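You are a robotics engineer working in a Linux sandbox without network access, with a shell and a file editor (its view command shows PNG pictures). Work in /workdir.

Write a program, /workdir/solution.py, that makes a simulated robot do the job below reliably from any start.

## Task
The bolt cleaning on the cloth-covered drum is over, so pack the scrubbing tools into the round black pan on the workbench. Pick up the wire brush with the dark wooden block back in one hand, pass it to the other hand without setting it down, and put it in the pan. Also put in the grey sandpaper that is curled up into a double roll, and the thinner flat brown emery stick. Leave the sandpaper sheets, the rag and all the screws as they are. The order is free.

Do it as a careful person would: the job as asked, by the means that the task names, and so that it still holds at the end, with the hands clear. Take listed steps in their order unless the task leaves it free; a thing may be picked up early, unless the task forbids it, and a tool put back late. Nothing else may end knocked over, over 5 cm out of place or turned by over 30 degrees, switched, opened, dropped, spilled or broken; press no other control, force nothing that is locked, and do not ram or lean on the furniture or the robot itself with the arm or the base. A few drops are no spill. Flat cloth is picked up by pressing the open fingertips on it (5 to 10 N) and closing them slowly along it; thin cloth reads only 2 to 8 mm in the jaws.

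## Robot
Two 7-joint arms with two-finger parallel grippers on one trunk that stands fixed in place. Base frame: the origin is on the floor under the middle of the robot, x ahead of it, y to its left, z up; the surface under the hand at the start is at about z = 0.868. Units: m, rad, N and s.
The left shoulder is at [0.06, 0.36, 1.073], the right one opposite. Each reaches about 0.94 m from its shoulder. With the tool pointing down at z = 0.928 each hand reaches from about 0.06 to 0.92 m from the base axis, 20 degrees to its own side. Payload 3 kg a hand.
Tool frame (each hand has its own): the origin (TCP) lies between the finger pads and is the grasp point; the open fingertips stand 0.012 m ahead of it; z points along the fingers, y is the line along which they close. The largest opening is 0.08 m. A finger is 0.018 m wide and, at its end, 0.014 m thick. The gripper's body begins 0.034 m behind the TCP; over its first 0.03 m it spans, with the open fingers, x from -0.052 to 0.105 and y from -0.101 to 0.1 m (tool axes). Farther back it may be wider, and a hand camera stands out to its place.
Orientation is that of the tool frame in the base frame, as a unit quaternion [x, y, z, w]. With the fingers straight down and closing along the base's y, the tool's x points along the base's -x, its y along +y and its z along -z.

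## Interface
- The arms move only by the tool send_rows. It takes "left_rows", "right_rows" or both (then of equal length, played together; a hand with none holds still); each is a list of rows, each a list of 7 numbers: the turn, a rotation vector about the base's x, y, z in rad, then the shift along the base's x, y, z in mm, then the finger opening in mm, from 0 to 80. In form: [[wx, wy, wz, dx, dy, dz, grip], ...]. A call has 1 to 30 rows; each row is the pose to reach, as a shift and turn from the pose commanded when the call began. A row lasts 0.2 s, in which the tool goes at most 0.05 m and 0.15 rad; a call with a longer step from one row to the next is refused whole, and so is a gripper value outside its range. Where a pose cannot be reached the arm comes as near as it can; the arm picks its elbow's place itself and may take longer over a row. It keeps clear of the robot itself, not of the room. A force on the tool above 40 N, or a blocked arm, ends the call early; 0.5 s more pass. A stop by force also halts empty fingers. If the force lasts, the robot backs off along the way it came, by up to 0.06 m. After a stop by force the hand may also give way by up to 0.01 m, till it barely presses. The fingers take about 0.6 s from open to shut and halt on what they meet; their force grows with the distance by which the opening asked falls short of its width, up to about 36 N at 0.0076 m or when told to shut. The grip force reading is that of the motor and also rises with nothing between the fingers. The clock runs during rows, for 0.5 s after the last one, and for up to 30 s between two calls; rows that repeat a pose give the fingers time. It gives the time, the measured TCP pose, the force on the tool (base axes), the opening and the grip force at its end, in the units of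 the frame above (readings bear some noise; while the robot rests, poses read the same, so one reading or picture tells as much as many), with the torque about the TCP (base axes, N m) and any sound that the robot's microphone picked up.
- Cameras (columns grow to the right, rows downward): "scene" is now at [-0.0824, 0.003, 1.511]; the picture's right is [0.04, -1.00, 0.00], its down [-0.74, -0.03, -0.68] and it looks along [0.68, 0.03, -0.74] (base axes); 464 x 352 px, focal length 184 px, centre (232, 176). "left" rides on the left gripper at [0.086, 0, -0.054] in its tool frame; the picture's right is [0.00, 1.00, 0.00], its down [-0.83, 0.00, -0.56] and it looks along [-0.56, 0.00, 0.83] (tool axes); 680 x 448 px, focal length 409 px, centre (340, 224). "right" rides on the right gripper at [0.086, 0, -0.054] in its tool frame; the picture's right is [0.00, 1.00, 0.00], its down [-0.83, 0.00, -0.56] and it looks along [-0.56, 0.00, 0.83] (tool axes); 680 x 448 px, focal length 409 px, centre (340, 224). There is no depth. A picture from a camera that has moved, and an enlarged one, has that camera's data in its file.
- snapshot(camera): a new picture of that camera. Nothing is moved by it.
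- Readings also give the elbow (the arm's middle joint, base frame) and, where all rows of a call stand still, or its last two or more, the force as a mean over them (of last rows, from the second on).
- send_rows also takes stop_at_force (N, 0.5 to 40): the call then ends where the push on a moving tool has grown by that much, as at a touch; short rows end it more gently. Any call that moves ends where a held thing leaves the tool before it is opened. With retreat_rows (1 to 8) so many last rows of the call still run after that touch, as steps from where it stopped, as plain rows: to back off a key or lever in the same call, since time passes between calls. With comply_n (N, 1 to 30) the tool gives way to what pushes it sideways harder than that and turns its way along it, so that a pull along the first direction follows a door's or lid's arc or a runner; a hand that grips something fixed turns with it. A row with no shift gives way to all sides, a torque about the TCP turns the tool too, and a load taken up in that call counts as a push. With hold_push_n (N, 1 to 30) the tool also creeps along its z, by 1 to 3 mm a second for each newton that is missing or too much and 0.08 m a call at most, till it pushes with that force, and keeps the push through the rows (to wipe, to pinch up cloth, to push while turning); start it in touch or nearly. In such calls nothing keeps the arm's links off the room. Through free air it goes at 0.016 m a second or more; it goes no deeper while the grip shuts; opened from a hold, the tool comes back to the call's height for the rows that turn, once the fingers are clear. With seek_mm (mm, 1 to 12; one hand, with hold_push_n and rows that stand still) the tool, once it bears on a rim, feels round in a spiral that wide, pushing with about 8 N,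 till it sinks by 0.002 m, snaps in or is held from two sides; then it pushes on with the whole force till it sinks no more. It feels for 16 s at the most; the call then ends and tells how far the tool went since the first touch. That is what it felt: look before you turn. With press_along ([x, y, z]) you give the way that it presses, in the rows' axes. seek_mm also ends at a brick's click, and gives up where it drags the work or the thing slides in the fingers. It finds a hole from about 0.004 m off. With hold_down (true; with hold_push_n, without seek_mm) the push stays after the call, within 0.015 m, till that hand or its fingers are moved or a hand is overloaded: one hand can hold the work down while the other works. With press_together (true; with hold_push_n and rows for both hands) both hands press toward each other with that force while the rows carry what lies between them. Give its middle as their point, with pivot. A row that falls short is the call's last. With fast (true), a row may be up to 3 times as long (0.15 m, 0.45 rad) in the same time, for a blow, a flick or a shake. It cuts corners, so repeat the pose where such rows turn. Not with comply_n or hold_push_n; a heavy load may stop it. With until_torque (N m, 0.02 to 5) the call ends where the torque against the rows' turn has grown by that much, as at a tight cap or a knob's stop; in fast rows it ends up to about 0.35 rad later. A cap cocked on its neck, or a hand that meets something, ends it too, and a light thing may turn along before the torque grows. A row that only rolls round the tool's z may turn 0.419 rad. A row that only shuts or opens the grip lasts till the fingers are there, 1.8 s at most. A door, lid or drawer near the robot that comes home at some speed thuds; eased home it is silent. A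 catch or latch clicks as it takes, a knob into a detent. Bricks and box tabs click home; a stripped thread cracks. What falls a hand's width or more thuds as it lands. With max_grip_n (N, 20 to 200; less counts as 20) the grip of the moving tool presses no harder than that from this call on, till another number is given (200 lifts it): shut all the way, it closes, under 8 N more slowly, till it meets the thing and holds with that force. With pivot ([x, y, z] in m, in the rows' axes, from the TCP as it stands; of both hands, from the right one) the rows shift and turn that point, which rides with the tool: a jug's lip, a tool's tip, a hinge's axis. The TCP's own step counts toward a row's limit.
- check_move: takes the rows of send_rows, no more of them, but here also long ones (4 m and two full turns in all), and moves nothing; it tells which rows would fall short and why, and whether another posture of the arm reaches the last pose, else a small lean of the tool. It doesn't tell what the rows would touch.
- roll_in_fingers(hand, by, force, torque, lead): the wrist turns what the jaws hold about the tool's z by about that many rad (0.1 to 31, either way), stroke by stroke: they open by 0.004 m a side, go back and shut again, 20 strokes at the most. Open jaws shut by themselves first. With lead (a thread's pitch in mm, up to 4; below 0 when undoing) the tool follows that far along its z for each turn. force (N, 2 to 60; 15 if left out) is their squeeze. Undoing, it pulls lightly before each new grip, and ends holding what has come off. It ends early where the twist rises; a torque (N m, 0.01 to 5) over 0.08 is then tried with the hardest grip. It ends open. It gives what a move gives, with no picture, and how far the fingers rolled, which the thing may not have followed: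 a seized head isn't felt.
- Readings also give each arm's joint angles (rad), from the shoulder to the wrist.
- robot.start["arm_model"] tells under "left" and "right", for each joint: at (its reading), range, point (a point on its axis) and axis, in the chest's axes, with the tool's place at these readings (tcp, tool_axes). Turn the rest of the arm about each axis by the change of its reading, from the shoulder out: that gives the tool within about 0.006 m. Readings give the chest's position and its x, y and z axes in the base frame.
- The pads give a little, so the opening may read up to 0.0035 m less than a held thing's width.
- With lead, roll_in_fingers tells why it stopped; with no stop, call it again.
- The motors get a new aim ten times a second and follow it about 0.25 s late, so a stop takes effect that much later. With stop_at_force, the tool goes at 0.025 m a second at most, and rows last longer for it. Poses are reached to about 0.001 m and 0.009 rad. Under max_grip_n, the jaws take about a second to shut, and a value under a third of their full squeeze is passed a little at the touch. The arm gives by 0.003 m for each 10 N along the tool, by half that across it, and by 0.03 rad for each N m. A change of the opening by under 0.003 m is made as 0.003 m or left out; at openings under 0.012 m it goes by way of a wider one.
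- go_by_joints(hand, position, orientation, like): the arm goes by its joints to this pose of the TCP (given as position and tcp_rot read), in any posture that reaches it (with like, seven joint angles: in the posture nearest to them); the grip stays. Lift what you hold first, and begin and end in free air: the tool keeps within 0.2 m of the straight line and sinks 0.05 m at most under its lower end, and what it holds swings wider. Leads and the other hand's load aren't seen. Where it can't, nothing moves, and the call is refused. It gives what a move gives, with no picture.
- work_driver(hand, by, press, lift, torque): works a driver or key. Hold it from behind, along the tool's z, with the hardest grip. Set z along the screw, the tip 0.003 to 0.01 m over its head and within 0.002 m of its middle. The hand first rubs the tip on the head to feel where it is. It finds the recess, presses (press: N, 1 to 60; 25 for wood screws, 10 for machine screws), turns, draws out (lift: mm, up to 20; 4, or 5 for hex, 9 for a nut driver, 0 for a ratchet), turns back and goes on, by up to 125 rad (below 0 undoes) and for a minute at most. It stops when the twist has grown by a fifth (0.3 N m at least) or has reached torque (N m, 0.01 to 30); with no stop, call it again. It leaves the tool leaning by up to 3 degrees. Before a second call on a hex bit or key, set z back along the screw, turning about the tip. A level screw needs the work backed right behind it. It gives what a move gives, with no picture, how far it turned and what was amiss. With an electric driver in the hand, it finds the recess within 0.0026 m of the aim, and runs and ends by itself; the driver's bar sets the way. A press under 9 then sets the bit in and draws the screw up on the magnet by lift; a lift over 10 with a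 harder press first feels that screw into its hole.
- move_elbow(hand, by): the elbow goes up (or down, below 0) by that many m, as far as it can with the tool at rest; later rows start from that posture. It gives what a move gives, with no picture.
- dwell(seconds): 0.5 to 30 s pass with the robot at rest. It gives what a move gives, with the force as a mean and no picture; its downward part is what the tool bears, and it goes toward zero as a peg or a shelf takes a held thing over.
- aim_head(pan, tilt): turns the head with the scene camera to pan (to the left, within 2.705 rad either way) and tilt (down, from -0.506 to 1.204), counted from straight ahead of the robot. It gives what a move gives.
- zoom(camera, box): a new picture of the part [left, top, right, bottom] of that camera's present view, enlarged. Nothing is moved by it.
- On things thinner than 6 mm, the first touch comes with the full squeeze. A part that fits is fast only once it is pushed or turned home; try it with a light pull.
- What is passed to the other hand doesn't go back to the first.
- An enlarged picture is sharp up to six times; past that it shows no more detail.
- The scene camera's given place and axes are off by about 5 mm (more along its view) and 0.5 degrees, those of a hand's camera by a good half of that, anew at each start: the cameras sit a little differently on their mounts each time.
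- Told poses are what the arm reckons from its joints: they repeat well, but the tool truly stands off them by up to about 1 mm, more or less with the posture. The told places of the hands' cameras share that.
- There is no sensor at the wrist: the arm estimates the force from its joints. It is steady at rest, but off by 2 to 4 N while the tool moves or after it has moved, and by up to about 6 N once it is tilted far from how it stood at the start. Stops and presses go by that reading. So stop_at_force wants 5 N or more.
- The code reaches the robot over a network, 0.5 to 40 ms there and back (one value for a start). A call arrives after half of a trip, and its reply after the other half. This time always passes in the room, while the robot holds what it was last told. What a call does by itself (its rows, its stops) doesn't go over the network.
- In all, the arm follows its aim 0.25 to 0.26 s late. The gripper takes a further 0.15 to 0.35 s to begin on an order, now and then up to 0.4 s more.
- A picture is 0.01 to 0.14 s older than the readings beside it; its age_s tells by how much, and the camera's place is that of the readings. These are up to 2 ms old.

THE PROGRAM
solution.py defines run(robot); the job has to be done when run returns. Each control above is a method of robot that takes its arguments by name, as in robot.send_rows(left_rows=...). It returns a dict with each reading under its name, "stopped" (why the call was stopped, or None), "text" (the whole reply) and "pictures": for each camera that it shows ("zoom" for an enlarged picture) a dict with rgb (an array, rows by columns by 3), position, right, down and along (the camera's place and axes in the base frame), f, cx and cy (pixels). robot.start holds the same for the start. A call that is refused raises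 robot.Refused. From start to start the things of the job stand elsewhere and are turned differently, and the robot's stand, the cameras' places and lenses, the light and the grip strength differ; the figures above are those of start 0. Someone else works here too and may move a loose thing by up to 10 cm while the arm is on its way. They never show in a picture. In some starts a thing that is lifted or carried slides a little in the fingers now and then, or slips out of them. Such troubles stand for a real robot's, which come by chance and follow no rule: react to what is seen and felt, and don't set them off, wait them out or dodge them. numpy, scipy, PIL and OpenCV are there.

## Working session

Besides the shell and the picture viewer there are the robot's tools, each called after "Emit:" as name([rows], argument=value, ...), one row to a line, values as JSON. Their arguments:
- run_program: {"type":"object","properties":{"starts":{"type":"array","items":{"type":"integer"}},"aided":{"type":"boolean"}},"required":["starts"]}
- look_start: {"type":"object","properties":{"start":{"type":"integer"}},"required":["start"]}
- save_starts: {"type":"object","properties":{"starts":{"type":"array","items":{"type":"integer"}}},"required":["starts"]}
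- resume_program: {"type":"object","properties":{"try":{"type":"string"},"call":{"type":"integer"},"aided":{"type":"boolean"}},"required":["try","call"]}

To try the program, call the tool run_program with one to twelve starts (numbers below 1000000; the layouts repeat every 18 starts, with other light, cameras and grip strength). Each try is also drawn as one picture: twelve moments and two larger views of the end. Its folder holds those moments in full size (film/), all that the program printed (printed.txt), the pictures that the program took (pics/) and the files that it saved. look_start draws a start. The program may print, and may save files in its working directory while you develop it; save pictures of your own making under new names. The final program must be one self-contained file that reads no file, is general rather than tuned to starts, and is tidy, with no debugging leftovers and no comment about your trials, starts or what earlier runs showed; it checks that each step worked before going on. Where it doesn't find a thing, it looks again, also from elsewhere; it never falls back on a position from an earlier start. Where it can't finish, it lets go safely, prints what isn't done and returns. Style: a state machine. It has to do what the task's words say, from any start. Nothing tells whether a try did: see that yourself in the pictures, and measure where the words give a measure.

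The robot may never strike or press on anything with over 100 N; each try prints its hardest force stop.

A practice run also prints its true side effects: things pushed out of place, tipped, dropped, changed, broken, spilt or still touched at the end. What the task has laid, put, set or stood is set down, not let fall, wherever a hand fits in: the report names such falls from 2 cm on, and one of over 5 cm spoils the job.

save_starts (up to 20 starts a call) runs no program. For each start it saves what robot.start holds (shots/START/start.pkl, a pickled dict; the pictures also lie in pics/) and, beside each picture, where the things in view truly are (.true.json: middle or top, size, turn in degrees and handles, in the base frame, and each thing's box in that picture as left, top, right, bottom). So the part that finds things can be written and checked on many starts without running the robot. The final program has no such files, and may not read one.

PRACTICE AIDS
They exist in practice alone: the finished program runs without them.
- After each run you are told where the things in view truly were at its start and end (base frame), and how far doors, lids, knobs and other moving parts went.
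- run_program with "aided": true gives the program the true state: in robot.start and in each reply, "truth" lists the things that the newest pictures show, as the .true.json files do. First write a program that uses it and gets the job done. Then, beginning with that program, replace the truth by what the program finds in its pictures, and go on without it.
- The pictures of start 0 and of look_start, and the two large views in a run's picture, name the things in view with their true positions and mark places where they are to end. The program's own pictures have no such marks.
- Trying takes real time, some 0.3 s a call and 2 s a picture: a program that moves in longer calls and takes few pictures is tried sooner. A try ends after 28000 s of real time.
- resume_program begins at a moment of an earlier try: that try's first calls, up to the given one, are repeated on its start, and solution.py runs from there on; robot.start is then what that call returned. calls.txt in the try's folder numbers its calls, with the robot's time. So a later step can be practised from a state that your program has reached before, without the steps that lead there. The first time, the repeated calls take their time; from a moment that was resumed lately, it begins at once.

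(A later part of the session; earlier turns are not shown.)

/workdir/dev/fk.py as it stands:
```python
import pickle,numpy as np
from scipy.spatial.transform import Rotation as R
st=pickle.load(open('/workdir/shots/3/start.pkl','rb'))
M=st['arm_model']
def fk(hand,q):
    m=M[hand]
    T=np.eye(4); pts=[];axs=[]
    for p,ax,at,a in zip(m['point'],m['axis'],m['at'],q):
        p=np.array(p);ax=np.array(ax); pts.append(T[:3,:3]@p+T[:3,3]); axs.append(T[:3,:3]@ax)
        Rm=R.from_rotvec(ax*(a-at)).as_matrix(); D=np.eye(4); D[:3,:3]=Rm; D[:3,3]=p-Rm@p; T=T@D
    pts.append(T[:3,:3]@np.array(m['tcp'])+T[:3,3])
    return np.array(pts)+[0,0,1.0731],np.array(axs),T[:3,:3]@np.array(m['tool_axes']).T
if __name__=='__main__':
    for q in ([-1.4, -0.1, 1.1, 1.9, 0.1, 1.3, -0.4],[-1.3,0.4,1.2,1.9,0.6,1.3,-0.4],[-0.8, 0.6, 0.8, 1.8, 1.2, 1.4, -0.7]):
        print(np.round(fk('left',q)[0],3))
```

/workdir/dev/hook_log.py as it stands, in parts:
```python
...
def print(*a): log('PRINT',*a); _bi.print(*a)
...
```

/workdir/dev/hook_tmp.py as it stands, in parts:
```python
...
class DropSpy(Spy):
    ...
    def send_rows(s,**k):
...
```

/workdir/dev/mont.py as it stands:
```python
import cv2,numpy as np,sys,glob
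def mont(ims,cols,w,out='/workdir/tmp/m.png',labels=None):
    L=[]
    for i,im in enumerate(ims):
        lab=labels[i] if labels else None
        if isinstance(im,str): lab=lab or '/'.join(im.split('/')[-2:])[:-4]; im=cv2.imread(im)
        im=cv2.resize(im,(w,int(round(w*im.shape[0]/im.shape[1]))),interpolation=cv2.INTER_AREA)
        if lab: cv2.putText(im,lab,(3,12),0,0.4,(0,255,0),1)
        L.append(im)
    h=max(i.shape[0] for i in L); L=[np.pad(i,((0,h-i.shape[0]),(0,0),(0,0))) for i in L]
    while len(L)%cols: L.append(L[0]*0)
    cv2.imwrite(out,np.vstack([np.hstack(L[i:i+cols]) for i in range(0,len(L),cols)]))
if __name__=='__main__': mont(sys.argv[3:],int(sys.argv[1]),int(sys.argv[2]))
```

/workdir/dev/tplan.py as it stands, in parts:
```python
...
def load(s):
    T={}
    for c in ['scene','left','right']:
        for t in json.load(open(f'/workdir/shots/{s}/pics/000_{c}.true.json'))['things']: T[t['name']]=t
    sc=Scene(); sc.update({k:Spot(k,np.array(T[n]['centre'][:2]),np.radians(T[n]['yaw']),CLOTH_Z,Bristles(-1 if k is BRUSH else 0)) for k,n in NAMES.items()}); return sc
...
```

View /workdir/tmp/m.png

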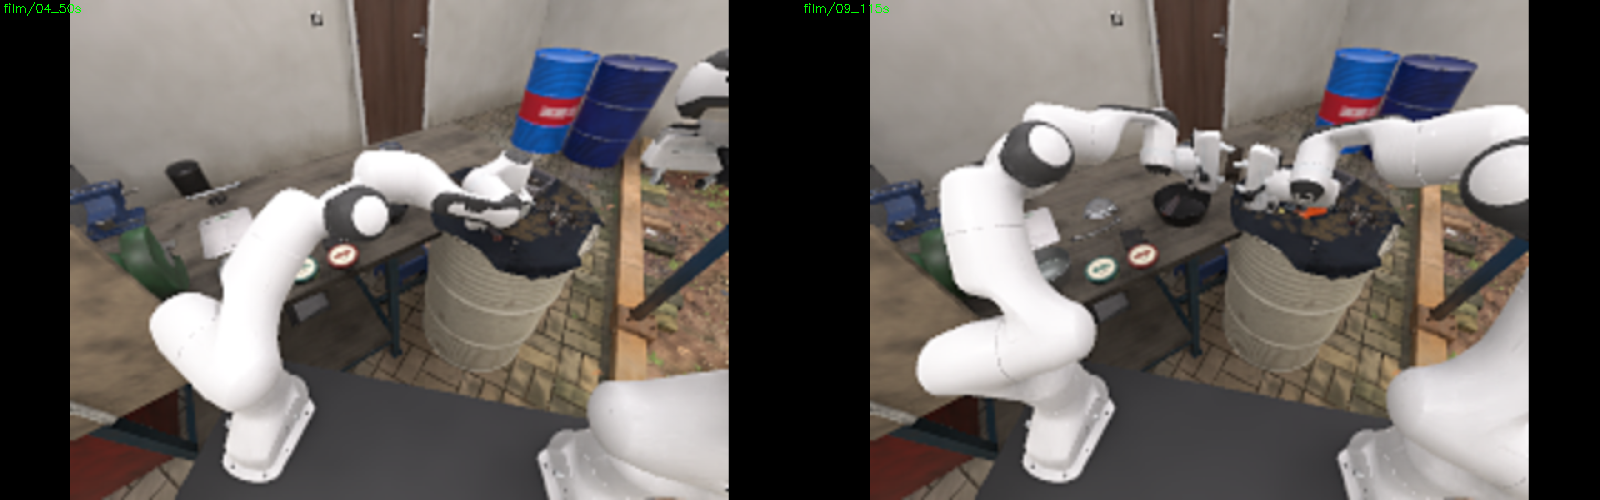

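```bash
cd /workdir && python3 - <<'E'
import json,glob,numpy as np
for s in range(18):
    J=json.load(open(f'shots/{s}/pics/000_scene.true.json')); T={t['name']:t for t in J['things']}
    print(s,[(np.round(T[n]['centre'][:2],3).tolist(),T[n]['yaw']) if n in T else None for n in ('grease tin','polish tin','black drain pan')])
E
cat > solution.py <<'E'
import cv2, numpy as np, pickle
def run(robot):
    ims=[];P=[]
    def snap():
        p=robot.snapshot(camera='scene')['pictures']['scene']; ims.append(cv2.resize(p['rgb'][...,::-1],None,fx=2,fy=2)); P.append(p)
    r=robot.aim_head(pan=1.0,tilt=0.6); print({k:v for k,v in r.items() if k.startswith('left')})
    snap()
    robot.move_elbow(hand='left',by=0.3)
    robot.send_rows(left_rows=[[0,0,0,-8*i,-25*i,12*i,80] for i in range(1,11)],right_rows=[[0,0,0,0,-30*i,0,0] for i in range(1,11)])
    robot.move_elbow(hand='left',by=0.3)
    robot.send_rows(left_rows=[[0,0,0,25*i,0,-10*i,80] for i in range(1,11)])
    snap()
    cv2.imwrite('around.png',np.hstack(ims)); pickle.dump(P,open('around.pkl','wb'))
E
```

```text
0 [([0.667, 0.459], 87.0), None, ([0.775, 0.176], -111.0)]
1 [([0.665, 0.309], 90.0), None, ([0.84, 0.109], 85.0)]
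2 [None, None, ([0.614, 0.216], 94.0)]
3 [([0.452, 0.298], 132.0), ([0.379, 0.401], 132.0), ([0.706, 0.23], 22.0)]
4 [None, None, ([0.761, 0.082], 40.0)]
5 [None, None, ([0.677, 0.207], 180.0)]
6 [([0.6, 0.343], 95.0), ([0.604, 0.468], 95.0), ([0.825, 0.113], -69.0)]
7 [([0.676, 0.441], 86.0), None, ([0.781, 0.191], -166.0)]
8 [None, None, ([0.766, -0.031], -167.0)]
9 [([0.705, 0.308], 86.0), None, ([0.824, 0.031], 157.0)]
10 [None, None, ([0.711, 0.139], 10.0)]
11 [None, None, ([0.788, 0.143], -51.0)]
12 [None, None, ([0.877, 0.064], 127.0)]
13 [([0.624, 0.346], 88.0), None, ([0.749, 0.121], 107.0)]
14 [([0.617, 0.351], 87.0), None, ([0.76, 0.1], -80.0)]
15 [None, None, ([0.807, 0.216], 109.0)]
16 [None, None, ([0.81, 0.055], -112.0)]
17 [None, None, ([0.801, 0.014], 88.0)]
```

Emit:
resume_program(try="026_start327", call=57, aided=true)

```text
start 327: the program ran to its end; ended at 116 s after 7 calls; force stops 0; side effects: wire brush is still touched; picture: runs/028_start327/film.png
truly, at the start (base frame, m): wire brush middle [0.872, -0.07, 0.893], turned 48.0 degrees; black drain pan middle [0.706, 0.23, 0.901], turned 22.0 degrees; curled sandpaper roll middle [0.68, -0.156, 0.877], turned 26.0 degrees; rolled emery stick middle [0.785, -0.001, 0.874], turned -138.0 degrees; grease tin lid middle [0.452, 0.298, 0.889], turned 132.0 degrees; fairing screw middle [0.581, -0.223, 0.875], turned 136.0 degrees; grease tin middle [0.452, 0.298, 0.878], turned 132.0 degrees; fairing screw middle [0.62, -0.238, 0.876], turned 132.0 degrees; nylon chain guide middle [0.537, 0.359, 0.877], turned -148.0 degrees; polish tin lid middle [0.379, 0.401, 0.889], turned 132.0 degrees; polish tin middle [0.379, 0.401, 0.878], turned 132.0 degrees; flange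 bolt middle [0.764, -0.185, 0.874], turned -152.0 degrees; cast alloy bracket middle [0.795, -0.159, 0.878], turned -170.0 degrees; brake pad pin middle [0.691, -0.373, 0.872], turned -160.0 degrees; yellow paper scrap middle [0.775, -0.133, 0.869], its own corners [[0.788, -0.141, 0.869], [0.787, -0.122, 0.869], [0.761, -0.128, 0.869], [0.764, -0.141, 0.869]], 100% lying open; orange fine sandpaper middle [0.796, -0.24, 0.872], its own corners [[0.85, -0.233, 0.869], [0.782, -0.182, 0.869], [0.738, -0.227, 0.888], [0.849, -0.303, 0.872]], 100% lying open
truly, at the end (base frame, m): wire brush middle [0.802, -0.266, 1.041], turned 10.0 degrees; black drain pan middle [0.706, 0.23, 0.901], turned 22.0 degrees; curled sandpaper roll middle [0.714, 0.272, 0.886], turned -9.0 degrees; rolled emery stick middle [0.715, 0.283, 0.877], turned 171.0 degrees; orange fine sandpaper middle [0.796, -0.24, 0.872], its own corners [[0.85, -0.233, 0.869], [0.782, -0.182, 0.869], [0.738, -0.227, 0.888], [0.849, -0.303, 0.872]], 100% lying open; hex bolt middle [0.818, -0.304, 0.872], turned 81.0 degrees; long bolt middle [0.816, -0.315, 0.872], turned -107.0 degrees; printed cover cloth middle [0.818, -0.243, 0.87], its own corners [[1.123, -0.237, 0.868], [0.847, 0.059, 0.868], [0.515, -0.275, 0.825], [0.841, -0.544, 0.834]], 95% lying open; hex bolt middle [0.81, -0.329, 0.873], turned -132.0 degrees; flange bolt middle [0.764, -0.185, 0.874], turned -152.0 degrees; red trim screw middle [0.735, -0.37, 0.873], turned 153.0 degrees; long bolt middle [0.766, -0.373, 0.873], turned 83.0 degrees; flange bolt middle [0.808, -0.355, 0.873], turned -52.0 degrees; pan head screw middle [0.771, -0.387, 0.88], turned 74.0 degrees; flange bolt middle [0.744, -0.384, 0.876], turned 105.0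 degrees; pan head screw middle [0.763, -0.379, 0.872], turned 93.0 degrees
{'left_position': [0.6426, 0.3534, 1.1002], 'left_tcp_rot': [0.002, 0.889, -0.459, -0.002], 'left_ft_force': [0.4, 0.1, -1.3], 'left_moment': [-0.15, 0.21, -0.19], 'left_finger_gap': 0.0799, 'left_grip_force': 0.0, 'left_joint angles': [-1.201, 0.386, 1.072, 1.874, 0.63, 1.302, -0.382], 'left_elbow': [0.1841, 0.4789, 1.3511]}
```

View /workdir/runs/028_start327/around.png

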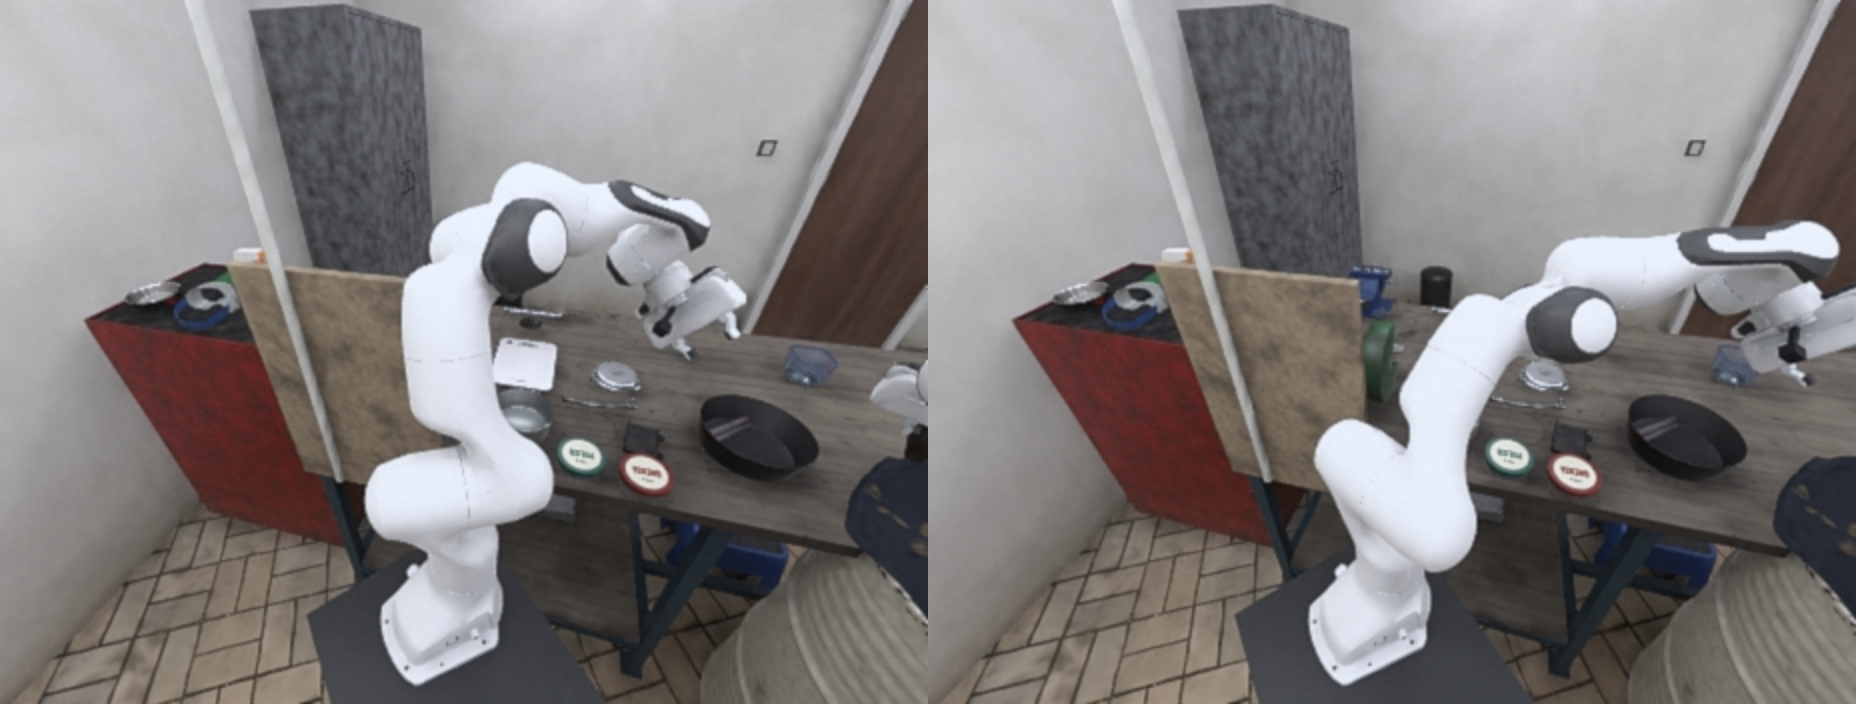

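```bash
cd /workdir && python3 - <<'E'
import pickle,numpy as np
P=pickle.load(open('runs/028_start327/around.pkl','rb'))[1]
o=np.array(P['position']); A=np.array([P['right'],P['down'],P['along']])
def ray(u,v): return np.array([((u-928)/2-P['cx'])/P['f'],(v/2-P['cy'])/P['f'],1])@A
def atz(u,v,z): r=ray(u,v); return o+r*(z-o[2])/r[2]
print('bottom-left',atz(1232,470,0.868),atz(1325,490,0.868))
print('bench edge',atz(1500,487,0.868),atz(1780,548,0.868))
for z in (1.15,1.2,1.25,1.3,1.35): print(z,atz(1162,263,z).round(3),atz(1358,282,z).round(3))
print(atz(1366,420,0.868),atz(1366,420,1.0),atz(1232,470,0.95))
import json
for s in range(18):
    J=json.load(open(f'shots/{s}/pics/000_scene.true.json')); T={t['name']:t for t in J['things']}
    c=T.get('printed cover cloth'); print(s,c and (c['centre'],c.get('yaw')), T['square screw tub']['yaw'] if 'square screw tub' in T else None)
E
python3 dev/mont.py 6 320 $(for s in $(seq 0 17); do echo shots/$s/pics/000_scene.png; done)
```

```text
bottom-left [-0.10944882  0.70338942  0.868     ] [0.03372022 0.55331717 0.868     ]
bench edge [0.33158452 0.36996719 0.868     ] [0.64970537 0.01731394 0.868     ]
1.15 [-0.097  1.214  1.15 ] [0.276 0.832 1.15 ]
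1.2 [-0.099  1.064  1.2  ] [0.225 0.733 1.2  ]
1.25 [-0.101  0.915  1.25 ] [0.174 0.634 1.25 ]
1.3 [-0.104  0.766  1.3  ] [0.122 0.534 1.3  ]
1.35 [-0.106  0.616  1.35 ] [0.071 0.435 1.35 ]
[0.19926759 0.67994099 0.868     ] [0.13680958 0.55978435 1.        ] [-0.11004908  0.62584523  0.95      ]
0 ([0.535, -0.18, 0.87], None) 92.0
1 None None
2 ([0.509, -0.242, 0.87], None) None
3 None None
4 None None
5 ([0.582, -0.235, 0.87], None) None
6 ([0.56, -0.309, 0.87], None) 100.0
7 ([0.537, -0.196, 0.87], None) 91.0
8 ([0.516, -0.428, 0.87], None) None
9 ([0.566, -0.33, 0.87], None) 91.0
10 None None
11 ([0.616, -0.283, 0.87], None) None
12 ([0.591, -0.317, 0.87], None) None
13 ([0.508, -0.297, 0.87], None) 93.0
14 ([0.488, -0.289, 0.87], None) 92.0
15 ([0.589, -0.187, 0.87], None) None
16 None None
17 None None
```

View /workdir/tmp/m.png

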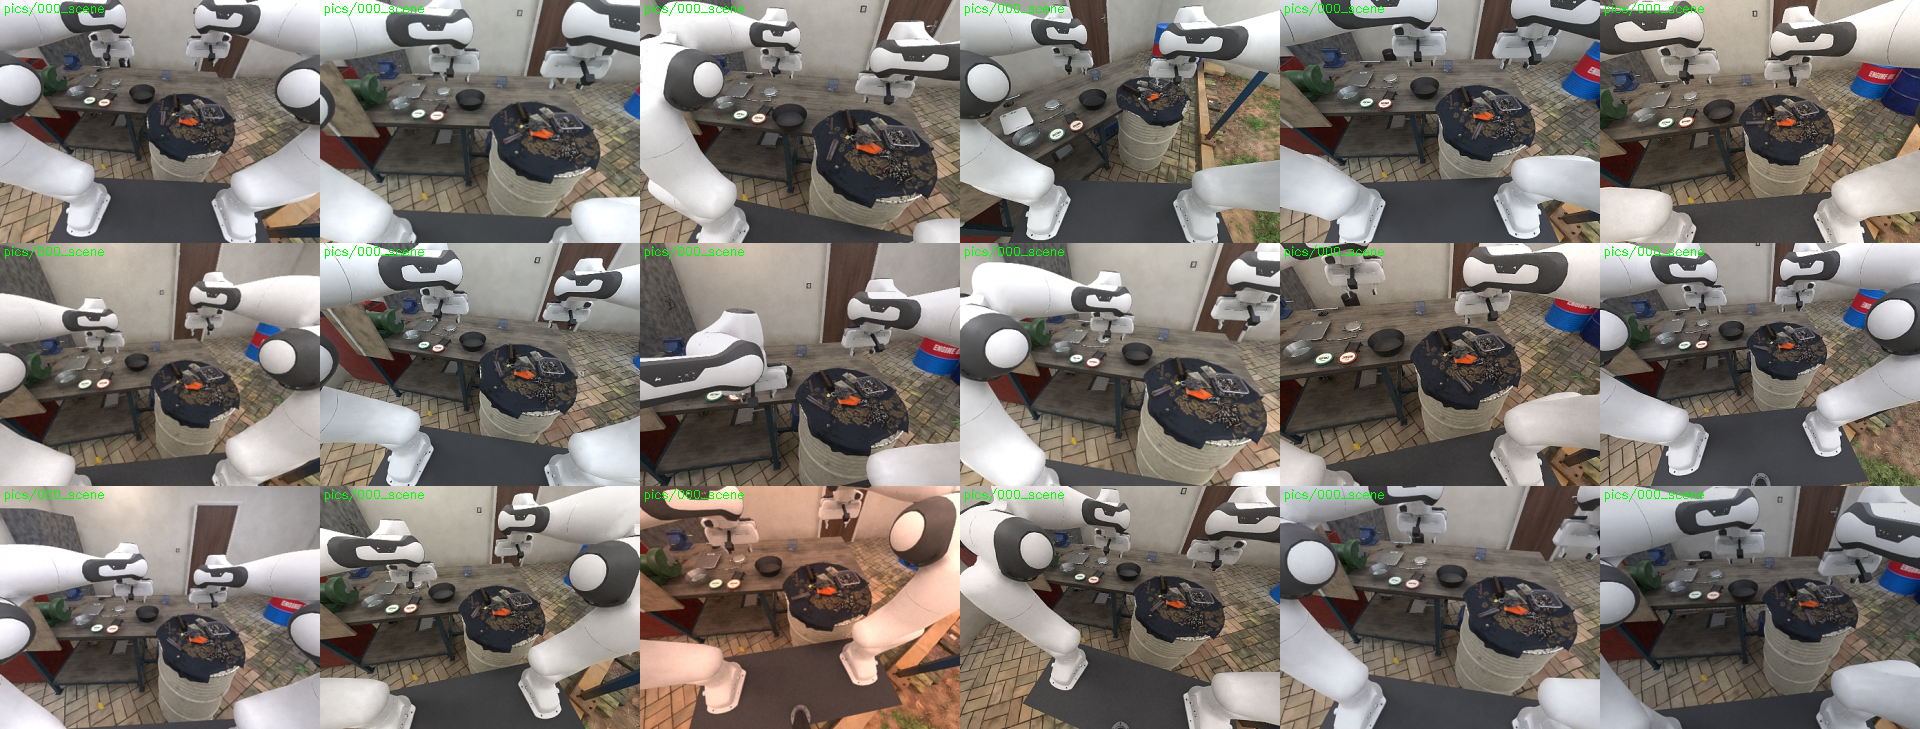

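```bash
cd /workdir && python3 - <<'E'
import pickle,numpy as np,re,glob,sys
P=pickle.load(open('shots/3/start.pkl','rb'))['pictures']['scene']
o=np.array(P['position']); A=np.array([P['right'],P['down'],P['along']])
r=np.array([(897/2.5-P['cx'])/P['f'],(497/2.5-P['cy'])/P['f'],1])@A
for z in (0,0.1,0.2): print((o+r*(z-o[2])/r[2]).round(3))
for s in range(18):
    st=pickle.load(open(f'shots/{s}/start.pkl','rb')); print(s,np.round(st['left_joint angles'],1),np.round(st['left_position'],2),np.round(st['right_joint angles'],1),np.round(st['right_position'],2))
sys.path.insert(0,'/workdir/dev')
from fk import fk
for f in sorted(glob.glob('/workdir/runs/02[24]*/log.txt')):
  out=[]
  for hand in 'lr':
    rows=[];st=''
    for l in open(f):
        if l.startswith('STATE'): st=l.split()[1]
        m=re.match(r'\s+#(\d+) t[\d.]+ '+hand+r' n\d+ \[.*?\] q \[(.*?)\]',l)
        if m:
            q=np.array(m[2].split(','),float); P=fk('left' if hand=='l' else 'right',q)[0]; rows.append((abs(P[3,1]),P[3,0],st,q))
    b=max(rows,key=lambda r:r[0]); c=max(rows,key=lambda r:abs(r[3][2]))
    out.append('%s elbow %.2f,%.2f %s j3max %s %s'%(hand,b[1],b[0],b[2],c[3][:3],c[2]))
  print(f[14:26],int(f[23:26])%18,' | '.join(out))
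E
```

```text
[ 1.031 -1.22   0.   ]
[ 0.957 -1.139  0.1  ]
[ 0.884 -1.058  0.2  ]
0 [ 0.1 -0.1  0.1  1.8  0.   1.5  0.2] [0.59 0.26 1.23] [ 0.2  0.   0.1  1.6 -0.   1.5  0.3] [ 0.61 -0.21  1.23]
1 [ 0.3 -0.1  0.1  1.8  0.   1.4  0.4] [0.55 0.13 1.21] [ 0.1 -0.6  0.1  2.1  0.   1.5  0.2] [ 0.43 -0.28  1.25]
2 [ 0.1  0.1  0.1  1.7 -0.   1.3  0.2] [0.65 0.25 1.16] [ 0.2 -0.3  0.2  2.2  0.   1.2  0.3] [ 0.51 -0.2   1.15]
3 [ 0.1 -0.   0.   1.8  0.   1.3  0.2] [0.61 0.27 1.17] [ 0.1 -0.3  0.2  2.1  0.1  1.3  0.3] [ 0.5  -0.22  1.18]
4 [ 0.5 -0.1  0.1  1.8  0.   1.5  0.6] [0.48 0.06 1.23] [ 0.  -0.6  0.1  2.2  0.   1.5  0.1] [ 0.43 -0.32  1.24]
5 [ 0.1 -0.4  0.2  2.   0.1  1.5  0.3] [0.48 0.21 1.23] [ 0.2 -0.3  0.1  2.1  0.   1.3  0.4] [ 0.5  -0.18  1.18]
6 [ 0.1 -0.   0.1  1.9  0.   1.3  0.2] [0.6  0.24 1.15] [ 0.1 -0.1  0.   1.7  0.   1.5  0.1] [ 0.6  -0.31  1.25]
7 [ 0.1 -0.3  0.1  2.   0.   1.4  0.2] [0.5  0.25 1.22] [0.  0.  0.  1.8 0.  1.3 0.1] [ 0.62 -0.32  1.16]
8 [ 0.7 -0.5  0.1  2.3  0.1  1.3  0.8] [0.33 0.05 1.15] [-0.1 -0.5 -0.1  2.2 -0.   1.4 -0.1] [ 0.47 -0.41  1.2 ]
9 [ 0.2  0.1  0.1  1.8 -0.   1.3  0.4] [0.61 0.15 1.15] [ 0.  -0.1 -0.   1.7 -0.   1.5  0. ] [ 0.59 -0.36  1.24]
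10 [ 0.2  0.2  0.1  1.4 -0.   1.5  0.3] [0.63 0.16 1.23] [ 0.1 -0.5  0.1  2.3  0.   1.3  0.2] [ 0.44 -0.28  1.17]
11 [ 0.2 -0.   0.1  1.8  0.   1.3  0.3] [0.6  0.21 1.17] [ 0.1 -0.1  0.1  1.9  0.   1.3  0.2] [ 0.58 -0.25  1.18]
12 [ 0.4 -0.   0.1  1.7  0.   1.4  0.5] [0.55 0.11 1.21] [ 0.  -0.2  0.1  2.1  0.   1.3  0.1] [ 0.55 -0.3   1.16]
13 [ 0.2 -0.3  0.1  2.2  0.   1.2  0.3] [0.5  0.19 1.15] [ 0.  -0.2  0.   1.9  0.   1.4  0.1] [ 0.57 -0.33  1.21]
14 [ 0.2 -0.3  0.2  2.1  0.   1.3  0.3] [0.5  0.19 1.19] [ 0.  -0.   0.   1.7 -0.   1.5  0.1] [ 0.62 -0.32  1.22]
15 [ 0.1 -0.1  0.1  2.   0.   1.3  0.2] [0.58 0.27 1.15] [ 0.2 -0.2  0.1  2.   0.   1.3  0.3] [ 0.55 -0.22  1.18]
16 [ 0.2  0.   0.1  1.6 -0.   1.5  0.3] [0.6  0.18 1.23] [-0.1 -0.3 -0.   2.  -0.   1.5 -0.1] [ 0.52 -0.41  1.24]
17 [ 0.6  0.2  0.   1.4 -0.   1.5  0.6] [0.56 0.01 1.23] [ 0.  -0.8 -0.1  2.4 -0.   1.5  0. ] [ 0.38 -0.37  1.21]
022_start203 5 l elbow 0.11,0.39 FINISH j3max [0.3 0.5 0.4] APPROACH | r elbow 0.25,0.42 PASS j3max [-0.2  0.6  0.6] PASS
022_start300 12 l elbow 0.11,0.38 SURVEY j3max [0.2 1.1 0.5] SET_DOWN | r elbow 0.11,0.39 CARRY j3max [ 0.1 -0.1 -0.4] CARRY
022_start301 13 l elbow 0.11,0.38 FINISH j3max [0.2 0.1 0.6] APPROACH | r elbow 0.22,0.41 PASS j3max [-0.2  0.5  0.3] PASS
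022_start302 14 l elbow 0.11,0.39 FINISH j3max [ 0.2 -0.1 -0.5] FINISH | r elbow 0.22,0.42 PASS j3max [-0.2  0.4  0.3] PASS
022_start303 15 l elbow 0.11,0.39 FINISH j3max [ 0.1 -0.1 -0.4] FINISH | r elbow 0.26,0.43 PASS j3max [-0.3  0.7  0.7] PASS
022_start304 16 l elbow 0.11,0.38 FINISH j3max [0.3 0.7 0.7] APPROACH | r elbow 0.11,0.39 CARRY j3max [ 0.1 -0.1 -0.4] CARRY
024_start312 6 l elbow 0.11,0.38 SURVEY j3max [0.1 0.1 0.7] APPROACH | r elbow 0.11,0.39 CARRY j3max [ 0.2 -0.1 -0.5] CARRY
024_start313 7 l elbow 0.11,0.39 FINISH j3max [ 0.3 -0.1 -0.6] FINISH | r elbow 0.25,0.41 PASS j3max [-0.2  0.5  0.5] PASS
024_start314 8 l elbow 0.11,0.39 FINISH j3max [ 0.3 -0.1 -0.6] FINISH | r elbow 0.15,0.60 PASS j3max [ 1.6 -0.8 -1.8] PASS
024_start315 9 l elbow 0.11,0.37 FINISH j3max [-0.1  0.2  0.8] APPROACH | r elbow 0.11,0.39 CARRY j3max [ 0.2 -0.1 -0.5] CARRY
024_start316 10 l elbow 0.11,0.39 FINISH j3max [ 0.2 -0.1 -0.5] FINISH | r elbow 0.11,0.38 CARRY j3max [ 0.7  0.4 -0.4] SHOW
024_start317 11 l elbow 0.11,0.39 FINISH j3max [0.3 0.8 0.5] LIFT | r elbow 0.11,0.38 CARRY j3max [ 0.7  0.4 -0.3] SHOW
024_start318 12 l elbow 0.11,0.38 SURVEY j3max [0.1 1.  0.6] CARRY | r elbow 0.23,0.38 PASS j3max [-0.   0.3 -0.3] PASS
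024_start319 13 l elbow 0.11,0.39 FINISH j3max [ 0.3 -0.1 -0.5] FINISH | r elbow 0.22,0.43 PASS j3max [-0.2  0.5  0.4] PASS
024_start320 14 l elbow 0.11,0.39 FINISH j3max [ 0.2 -0.1 -0.5] FINISH | r elbow 0.23,0.40 PASS j3max [-0.1  0.3  0.3] PASS
024_start321 15 l elbow 0.24,0.43 SHOW j3max [-0.   0.5  0.9] APPROACH | r elbow 0.11,0.38 APPROACH j3max [ 0.7  0.6 -0.3] SHOW
024_start322 16 l elbow 0.11,0.38 SURVEY j3max [0.3 0.2 0.5] APPROACH | r elbow 0.25,0.40 PASS j3max [ 0.2 -0.2  0.3] SURVEY
024_start323 17 l elbow 0.11,0.39 FINISH j3max [ 0.9  0.9 -0.6] SHOW | r elbow 0.02,0.41 APPROACH j3max [ 1.2  0.7 -1.8] CARRY
```

```bash
cd /workdir && grep "STATE\| l n\|move_elbow" runs/026_start327/log.txt | cut -c1-100 | head -60 | awk '/STATE/{s=$2;next}{print s,$0}'; for f in runs/0*_start*/log.txt; do s=${f#*start}; s=${s%/*}; [ $((s%18)) = 3 ] && echo $f; done
```

```text
APPROACH   #2 t11.7 l n25 [0.7437, -0.0237, 1.039] q [0.4, 0.7, 0.3, 1.3, -0.7, 1.1, -1.7] F [-1.5, -0.3, -0.
APPROACH   #4 t15.0 l n6 [0.7737, -0.0134, 0.9465] q [0.3, 1.0, 0.4, 0.9, -0.5, 1.2, -1.7] F [-0.3, -0.7, 0.7
GRASP   #6 t18.7 l n12 [0.7738, -0.0132, 0.8905] q [0.3, 1.0, 0.4, 1.0, -0.5, 1.1, -1.7] F [-0.2, -0.8, -0
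GRASP   #7 t19.8 l n3 [0.7739, -0.0133, 0.8857] q [0.3, 1.1, 0.4, 1.0, -0.5, 1.1, -1.7] F [-0.2, -1.3, -1.
GRASP   #8 t21.7 l n1 [0.7742, -0.0132, 0.8849] q [0.3, 1.1, 0.4, 1.0, -0.5, 1.1, -1.7] F [-1.2, -1.2, -0.
GRASP   #9 t22.6 l n2 [0.7742, -0.0132, 0.8849] q [0.3, 1.1, 0.4, 1.0, -0.5, 1.1, -1.7] F [-1.3, -1.5, -0.
LIFT   #10 t24.5 l n7 [0.7556, -0.0299, 0.8973] q [0.3, 1.0, 0.4, 1.0, -0.5, 1.1, -1.7] F [1.6, -0.5, -2.
LIFT   #11 t25.8 l n4 [0.7553, -0.0289, 0.9321] q [0.3, 0.9, 0.4, 1.0, -0.5, 1.1, -1.7] F [-0.3, -0.7, -1
LIFT   #13 t27.0 l n3 [0.7556, -0.0297, 0.9828] q [0.3, 0.9, 0.4, 1.0, -0.4, 1.2, -1.7] F [-0.2, -2.4, -2
CARRY   #14 t30.3 l n13 [0.6982, 0.2808, 0.9832] q [-0.2, 0.3, 0.4, 1.9, -0.6, 0.8, -2.8] F [0.3, -0.6, 0.
SET_DOWN   #16 t31.3 l n2 [0.6985, 0.2803, 0.9687] q [-0.2, 0.4, 0.4, 1.9, -0.6, 0.8, -2.8] F [-0.3, -0.8, 0.
SET_DOWN   #17 t34.6 l n14 [0.6981, 0.2802, 0.9002] q [-0.2, 0.5, 0.4, 1.9, -0.7, 0.7, -2.7] F [-0.5, -0.1, 0
SET_DOWN   #18 t35.9 l n4 [0.6984, 0.2805, 0.8928] q [-0.2, 0.5, 0.4, 1.9, -0.7, 0.7, -2.6] F [0.1, 0.2, -2.3
SET_DOWN   #19 t37.0 l n1 [0.6984, 0.2804, 0.893] q [-0.2, 0.5, 0.4, 1.9, -0.7, 0.7, -2.6] F [0.2, -0.2, -2.4
SET_DOWN   #20 t38.3 l n4 [0.6978, 0.2808, 0.983] q [-0.2, 0.3, 0.4, 1.9, -0.6, 0.8, -2.8] F [0.2, -0.6, -2.2
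INSPECT   #21 t39.7 l n4 [0.6541, 0.2393, 1.0592] q [-0.4, 0.0, 0.6, 2.3, -0.1, 0.3, -3.1] F [0.7, 1.4, -0.8
APPROACH   #23 t44.0 l n10 [0.6372, -0.1767, 1.039] q [0.6, 0.8, 0.5, 1.1, -0.9, 1.3, -1.5] F [-0.3, -0.9, -1
APPROACH   #25 t47.2 l n5 [0.6667, -0.1632, 0.9455] q [0.4, 1.0, 0.6, 1.0, -0.6, 1.2, -1.7] F [0.4, -0.3, -0.
GRASP   #27 t50.3 l n11 [0.6653, -0.1623, 0.8913] q [0.4, 1.1, 0.6, 1.0, -0.7, 1.1, -1.7] F [-0.3, -0.7, -
GRASP   #28 t51.4 l n3 [0.6657, -0.1622, 0.886] q [0.4, 1.1, 0.6, 1.0, -0.7, 1.1, -1.7] F [-0.6, -0.8, -1.
GRASP   #29 t53.1 l n1 [0.6657, -0.1622, 0.886] q [0.4, 1.1, 0.6, 1.0, -0.7, 1.1, -1.7] F [-0.5, -0.8, -1.
GRASP   #30 t54.0 l n2 [0.6657, -0.1622, 0.886] q [0.4, 1.1, 0.6, 1.0, -0.7, 1.1, -1.7] F [-0.7, -0.9, -1.
LIFT   #31 t55.3 l n4 [0.6655, -0.162, 0.8979] q [0.4, 1.1, 0.6, 1.0, -0.7, 1.1, -1.7] F [1.6, -1.0, -0.6
LIFT   #32 t56.6 l n4 [0.6655, -0.1621, 0.933] q [0.4, 1.0, 0.6, 1.0, -0.7, 1.2, -1.7] F [-0.8, -0.6, -1.
LIFT   #34 t57.6 l n2 [0.6651, -0.162, 0.9821] q [0.4, 1.0, 0.6, 1.0, -0.7, 1.2, -1.7] F [0.7, -0.3, -2.4
CARRY   #35 t61.9 l n18 [0.6985, 0.2768, 0.9838] q [-0.5, 0.4, 0.7, 1.9, -0.6, 0.9, -2.7] F [-0.9, -1.2, -
SET_DOWN   #37 t62.9 l n2 [0.6982, 0.276, 0.9678] q [-0.5, 0.4, 0.7, 1.9, -0.6, 0.9, -2.7] F [0.2, -1.6, 0.6]
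SET_DOWN   #38 t66.0 l n13 [0.6987, 0.2759, 0.9054] q [-0.5, 0.6, 0.7, 1.9, -0.8, 0.8, -2.6] F [0.1, -1.1, -0
SET_DOWN   #39 t67.3 l n4 [0.6989, 0.2761, 0.8976] q [-0.5, 0.6, 0.7, 1.9, -0.8, 0.8, -2.6] F [1.2, -0.9, 0.7
SET_DOWN   #40 t68.4 l n1 [0.6986, 0.2764, 0.8986] q [-0.5, 0.6, 0.7, 1.9, -0.8, 0.8, -2.6] F [0.8, -0.8, 0.3
SET_DOWN   #41 t69.7 l n4 [0.6985, 0.2765, 0.9833] q [-0.5, 0.4, 0.8, 1.9, -0.6, 0.9, -2.7] F [0.1, -1.7, -0.
INSPECT   #42 t71.5 l n4 [0.6559, 0.2368, 1.0592] q [-0.8, 0.0, 1.0, 2.3, -0.1, 0.3, -3.0] F [0.6, -0.9, -1.
APPROACH   #44 t78.5 l n30 [0.5803, 0.5199, 1.1578] q [-1.4, -0.1, 1.1, 1.9, 0.1, 1.3, -0.4] F [0.4, -1.1, 1.
SHOW   #57 t105.3 l n13 [0.6423, 0.3529, 1.1002] q [-1.3, 0.4, 1.2, 1.9, 0.6, 1.3, -0.4] F [1.4, -0.3, 0.
RECOVER   #58 move_elbow {'hand': 'left', 'by': 0.3} [-1.3  0.4  1.2  1.9  0.6  1.3 -0.4] -> [-0.9  0.3  0.7
SHOW   #59 t108.4 l n5 [0.6844, 0.2494, 1.0635] q [-0.8, 0.6, 0.8, 1.8, 1.2, 1.4, -0.7] F [0.3, 2.0, 0.4]
PASS   #61 t112.0 l n14 [0.734, 0.1719, 1.0631] q [-0.6, 0.8, 0.8, 1.6, 1.2, 1.3, -0.6] F [0.1, 2.1, 0.5]
runs/004_start3/log.txt
runs/014_start201/log.txt
runs/015_start201/log.txt
runs/025_start327/log.txt
runs/026_start327/log.txt
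```

```bash
cd /workdir && cat > solution.py <<'E'
import numpy as np
def run(robot):
    r=robot.start
    def show(r,h='left'): print(r['time'],r[h+'_position'],r[h+'_tcp_rot'],np.round(r[h+'_joint angles'],2),r[h+'_elbow'],r.get('stopped'),[l for l in r['text'].split('\n') if not l.startswith(('left','right','time','chest','head'))])
    show(r)
    q=list(r['left_joint angles']); like=[q[0]+q[2]*np.cos(q[1]),q[1],0,*q[3:]]
    r=robot.go_by_joints(hand='left',position=r['left_position'],orientation=r['left_tcp_rot'],like=[float(x) for x in like]); show(r)
    r=robot.go_by_joints(hand='left',position=[0.68,0.5,1.16],orientation=[0,1,0,0],like=[-0.22,0.2,0,1.6,0,1.4,-0.22]); show(r)
    r=robot.go_by_joints(hand='left',position=[0.68,0.4,1.16],orientation=[0,1,0,0],like=[0,0.2,0,1.6,0,1.4,0]); show(r)
    r=robot.send_rows(left_rows=[[0,0,0,0,0,0,80]]); show(r)
    try:
        r=robot.go_by_joints(hand='left',position=[1.68,0.4,1.16],orientation=[0,1,0,0],like=[0,0.2,0,1.6,0,1.4,0]); show(r)
    except robot.Refused as e: print(e)
E
```

```text
(no output)
```

Emit:
resume_program(try="026_start327", call=42, aided=true)

```text
start 327: the program ran to its end; ended at 81 s after 5 calls; force stops 0; side effects: none; picture: runs/029_start327/film.png
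truly, at the start (base frame, m): wire brush middle [0.872, -0.07, 0.893], turned 48.0 degrees; black drain pan middle [0.706, 0.23, 0.901], turned 22.0 degrees; curled sandpaper roll middle [0.68, -0.156, 0.877], turned 26.0 degrees; rolled emery stick middle [0.785, -0.001, 0.874], turned -138.0 degrees; grease tin lid middle [0.452, 0.298, 0.889], turned 132.0 degrees; fairing screw middle [0.581, -0.223, 0.875], turned 136.0 degrees; grease tin middle [0.452, 0.298, 0.878], turned 132.0 degrees; fairing screw middle [0.62, -0.238, 0.876], turned 132.0 degrees; nylon chain guide middle [0.537, 0.359, 0.877], turned -148.0 degrees; polish tin lid middle [0.379, 0.401, 0.889], turned 132.0 degrees; polish tin middle [0.379, 0.401, 0.878], turned 132.0 degrees; flange bolt middle [0.764, -0.185, 0.874], turned -152.0 degrees; cast alloy bracket middle [0.795, -0.159, 0.878], turned -170.0 degrees; brake pad pin middle [0.691, -0.373, 0.872], turned -160.0 degrees; yellow paper scrap middle [0.775, -0.133, 0.869], its own corners [[0.788, -0.141, 0.869], [0.787, -0.122, 0.869], [0.761, -0.128, 0.869], [0.764, -0.141, 0.869]], 100% lying open; orange fine sandpaper middle [0.796, -0.24, 0.872], its own corners [[0.85, -0.233, 0.869], [0.782, -0.182, 0.869], [0.738, -0.227, 0.888], [0.849, -0.303, 0.872]], 100% lying open
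truly, at the end (base frame, m): wire brush middle [0.872, -0.07, 0.893], turned 48.0 degrees; black drain pan middle [0.706, 0.23, 0.901], turned 22.0 degrees; curled sandpaper roll middle [0.714, 0.272, 0.886], turned -9.0 degrees; rolled emery stick middle [0.715, 0.283, 0.877], turned 171.0 degrees; round engine cover middle [0.67, 0.552, 0.877], turned 152.0 degrees; nylon chain guide middle [0.537, 0.359, 0.877], turned -148.0 degrees; alloy brake lever middle [0.554, 0.502, 0.874], turned 140.0 degrees; fairing screw middle [0.72, -0.439, 0.874], turned -98.0 degrees; flange bolt middle [0.746, -0.441, 0.874], turned -82.0 degrees; brake pad pin middle [0.691, -0.373, 0.872], turned -160.0 degrees; fairing screw middle [0.719, -0.387, 0.875], turned 131.0 degrees; pan head screw middle [0.748, -0.425, 0.872], turned -17.0 degrees; fairing screw middle [0.735, -0.4, 0.876], turned 139.0 degrees; flange bolt middle [0.748, -0.413, 0.874], turned -60.0 degrees; flange bolt middle [0.772, -0.447, 0.873], turned 35.0 degrees; flange bolt middle [0.747, -0.392, 0.874], turned 167.0 degrees
71.5 [0.656, 0.2367, 1.0589] [0.964, -0.074, 0.256, 0.02] [-0.8   0.03  1.    2.28 -0.13  0.33 -2.99] [0.1471, 0.3499, 1.3881] None []
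73.8 [0.656, 0.2367, 1.0584] [0.964, -0.074, 0.256, 0.02] [-0.46  0.02  0.66  2.28 -0.11  0.33 -3.  ] [0.147, 0.346, 1.3881] None []
78.2 [0.6799, 0.5003, 1.1595] [-0.001, 1.0, -0.002, 0.001] [-0.25  0.24  0.03  1.53 -0.    1.37 -0.22] [0.2101, 0.396, 1.3612] None []
80.0 [0.68, 0.4009, 1.1599] [0.0, 1.0, -0.001, 0.001] [-0.06  0.19 -0.01  1.6   0.    1.35 -0.07] [0.2001, 0.3693, 1.3678] None []
81.4 [0.6799, 0.3998, 1.1601] [0.0, 1.0, -0.001, 0.001] [-0.06  0.19 -0.01  1.6   0.    1.35 -0.07] [0.2001, 0.3693, 1.3678] None []
it found no way there; nothing moved
```

```bash
cd /workdir && for s in 330 325 332; do echo == $s; awk '/INJECT/{p=1} p' runs/026_start$s/log.txt | grep "STATE\|PRINT\|INJECT\|MEASURE\|SEE wire\|grasp \|PIC.*SHOW\|MOVED wire\|END wire" | cut -c1-150 | head -48; done
```

```text
== 330
INJECT drop wire brush LIFT at [-0.1   -0.318  0.092]
PRINT lift: the wire brush left the right hand
STATE RECOVER wire brush
STATE CHOOSE wire brush
    SEE wire brush [ 0.6992 -0.1513] yaw 24 b 2 err [4. 2.]
STATE APPROACH wire brush
    SEE wire brush [ 0.6992 -0.1513] yaw 23 b 2 err [4. 2.]
    SEE wire brush [ 0.7021 -0.1478] yaw 24 b 2 err [7. 5.]
STATE GRASP wire brush
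   grasp right [ 0.6883 -0.1538  0.906 ] along -15 pitch -0 sign -1 open 75 cost 3.3 lean 0 head 0.0
STATE LIFT wire brush
STATE SHOW wire brush
  #78 PIC v20_SHOW_l
    MEASURE wire brush  [-3.  0.  7.] -4
STATE PASS wire brush
PRINT pass: the other hand finds no hold on the brush
STATE RECOVER wire brush
STATE SHOW wire brush
  #81 PIC v21_SHOW_l
    MEASURE wire brush  [0. 0. 1.] -0
STATE PASS wire brush
PRINT pass: the other hand finds no hold on the brush
STATE RECOVER wire brush
STATE SHOW wire brush
  #84 PIC v22_SHOW_l
    MEASURE wire brush  [ 0.  0. -1.] -1
STATE PASS wire brush
PRINT pass: the other hand finds no hold on the brush
STATE RECOVER wire brush
STATE PUT_BACK wire brush
STATE CHOOSE wire brush
STATE APPROACH wire brush
    SEE wire brush [ 0.6989 -0.1502] yaw 24 b 2 err [ 1. -0.]
    SEE wire brush [ 0.6991 -0.1486] yaw 23 b 2 err [1. 1.]
STATE GRASP wire brush
   grasp right [ 0.6852 -0.1544  0.906 ] along -15 pitch -0 sign -1 open 75 cost 3.3 lean 0 head 0.0
STATE LIFT wire brush
STATE SHOW wire brush
  #102 PIC v25_SHOW_l
    MEASURE wire brush  [-45.   0.   4.] -5
STATE PASS wire brush
STATE SHOW wire brush
  #111 PIC v26_SHOW_r
    MEASURE wire brush same [-0.  0. -0.] 0
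STATE CARRY wire brush
STATE SET_DOWN wire brush
STATE INSPECT wire brush
    SEE wire brush [0.7861 0.1283] yaw 163 b -2 err [4. 0.]
== 325
INJECT drop wire brush CARRY at [-0.117 -0.085  0.167]
PRINT carry: the wire brush left the left hand
STATE RECOVER wire brush
STATE CHOOSE wire brush
    SEE wire brush [0.7169 0.0682] yaw 123 b 1 err [-1.  1.]
STATE FINISH wire brush
PRINT The emery stick is in the pan.
PRINT The sandpaper roll is in the pan.
PRINT Not done: the wire brush is not in the pan.
== 332
INJECT drop wire brush CARRY at [-0.107 -0.067  0.171]
PRINT carry: the wire brush left the left hand
STATE RECOVER wire brush
STATE CHOOSE wire brush
STATE FINISH wire brush
PRINT The emery stick is in the pan.
PRINT The sandpaper roll is in the pan.
PRINT Not done: the wire brush is not in the pan.
```

```bash
cd /workdir && grep -n -B8 -A12 INJECT runs/026_start332/log.txt | cut -c1-170; ls runs/026_start325/v*CHOOSE*.png runs/026_start332/v*CHOOSE*.png | head -3; python3 dev/mont.py 3 600 runs/026_start330/v20*.png runs/026_start330/v25*.png runs/026_start330/v26*.png $(ls runs/026_start325/v*CHOOSE*.png | head -1) $(ls runs/026_start332/v*CHOOSE*.png | head -2)
```

```text
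182-  #63 t116.7 l n14 [0.5867, -0.1578, 1.0758] q [1.0, 0.8, -0.5, 0.9, 0.4, 1.6, 0.8] F [0.3, -2.0, -0.3] gap 0.0513 36.1 
183-  #63 t116.7 r n14 [0.555, -0.3561, 1.063] q [0.2, 0.4, -0.7, 2.0, 1.3, 2.2, -0.9] F [-0.5, 1.8, 1.9] gap 0.08 0.0 
184-      inhand left [ 2. -1.  1.] tilt 92 dyaw 0 tall 53
185-  #64 PIC v16_SHOW_r
186-    MEASURE wire brush  [ 0. -0. -1.] -1
187-STATE CARRY wire brush
188-  #65 t120.1 r n14 [0.581, -0.5195, 1.1577] q [0.5, -0.1, -0.8, 1.9, -0.1, 1.3, -0.3] F [0.6, 1.4, -0.9] gap 0.08 0.1 
189-      inhand left [ 2. -1. -0.] tilt 92 dyaw 0 tall 53
190:INJECT drop wire brush CARRY at [-0.107 -0.067  0.171]
191-  #66 t123.0 l n12 [0.6594, -0.0986, 1.0384] q [0.8, 0.8, -0.3, 1.0, 0.2, 1.4, -0.7] F [0.5, -0.8, 0.1] gap 0.0513 35.8 
192-      inhand left [ 1. -1.  1.] tilt 93 dyaw 0 tall 71
193-  #67 t124.3 l n2 [0.6593, -0.0987, 1.0388] q [0.8, 0.8, -0.3, 1.0, 0.2, 1.4, -0.7] F [0.2, -0.4, 2.1] gap 0.0633 0.0 
194-      TEXT ['heard: thud']
195-      inhand left [ 170. -196.  990.] tilt 88 dyaw -9 tall 56
196-  #68 t127.0 l n8 [0.6593, -0.0986, 1.0387] q [0.8, 0.8, -0.3, 1.0, 0.2, 1.4, -0.7] F [0.2, -0.4, 2.0] gap 0.0 27.5 
197-      inhand left [ 230. -368.  961.] tilt 89 dyaw -43 tall 49
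198-PRINT carry: the wire brush left the left hand
199-STATE RECOVER wire brush
200-  #69 t128.7 l n1 [0.6593, -0.0986, 1.0387] q [0.8, 0.8, -0.3, 1.0, 0.2, 1.4, -0.7] F [0.2, -0.4, 2.1] gap 0.0651 0.0 
201-STATE CHOOSE wire brush
202-  #70 t132.2 l n15 [0.5795, 0.5207, 1.1579] q [0.6, -0.1, -0.8, 1.9, -0.1, 1.3, -0.3] F [1.1, -2.2, 2.1] gap 0.0651 0.2 
runs/026_start325/v19_CHOOSE_l.png
runs/026_start332/v17_CHOOSE_r.png
runs/026_start332/v18_CHOOSE_r.png
```

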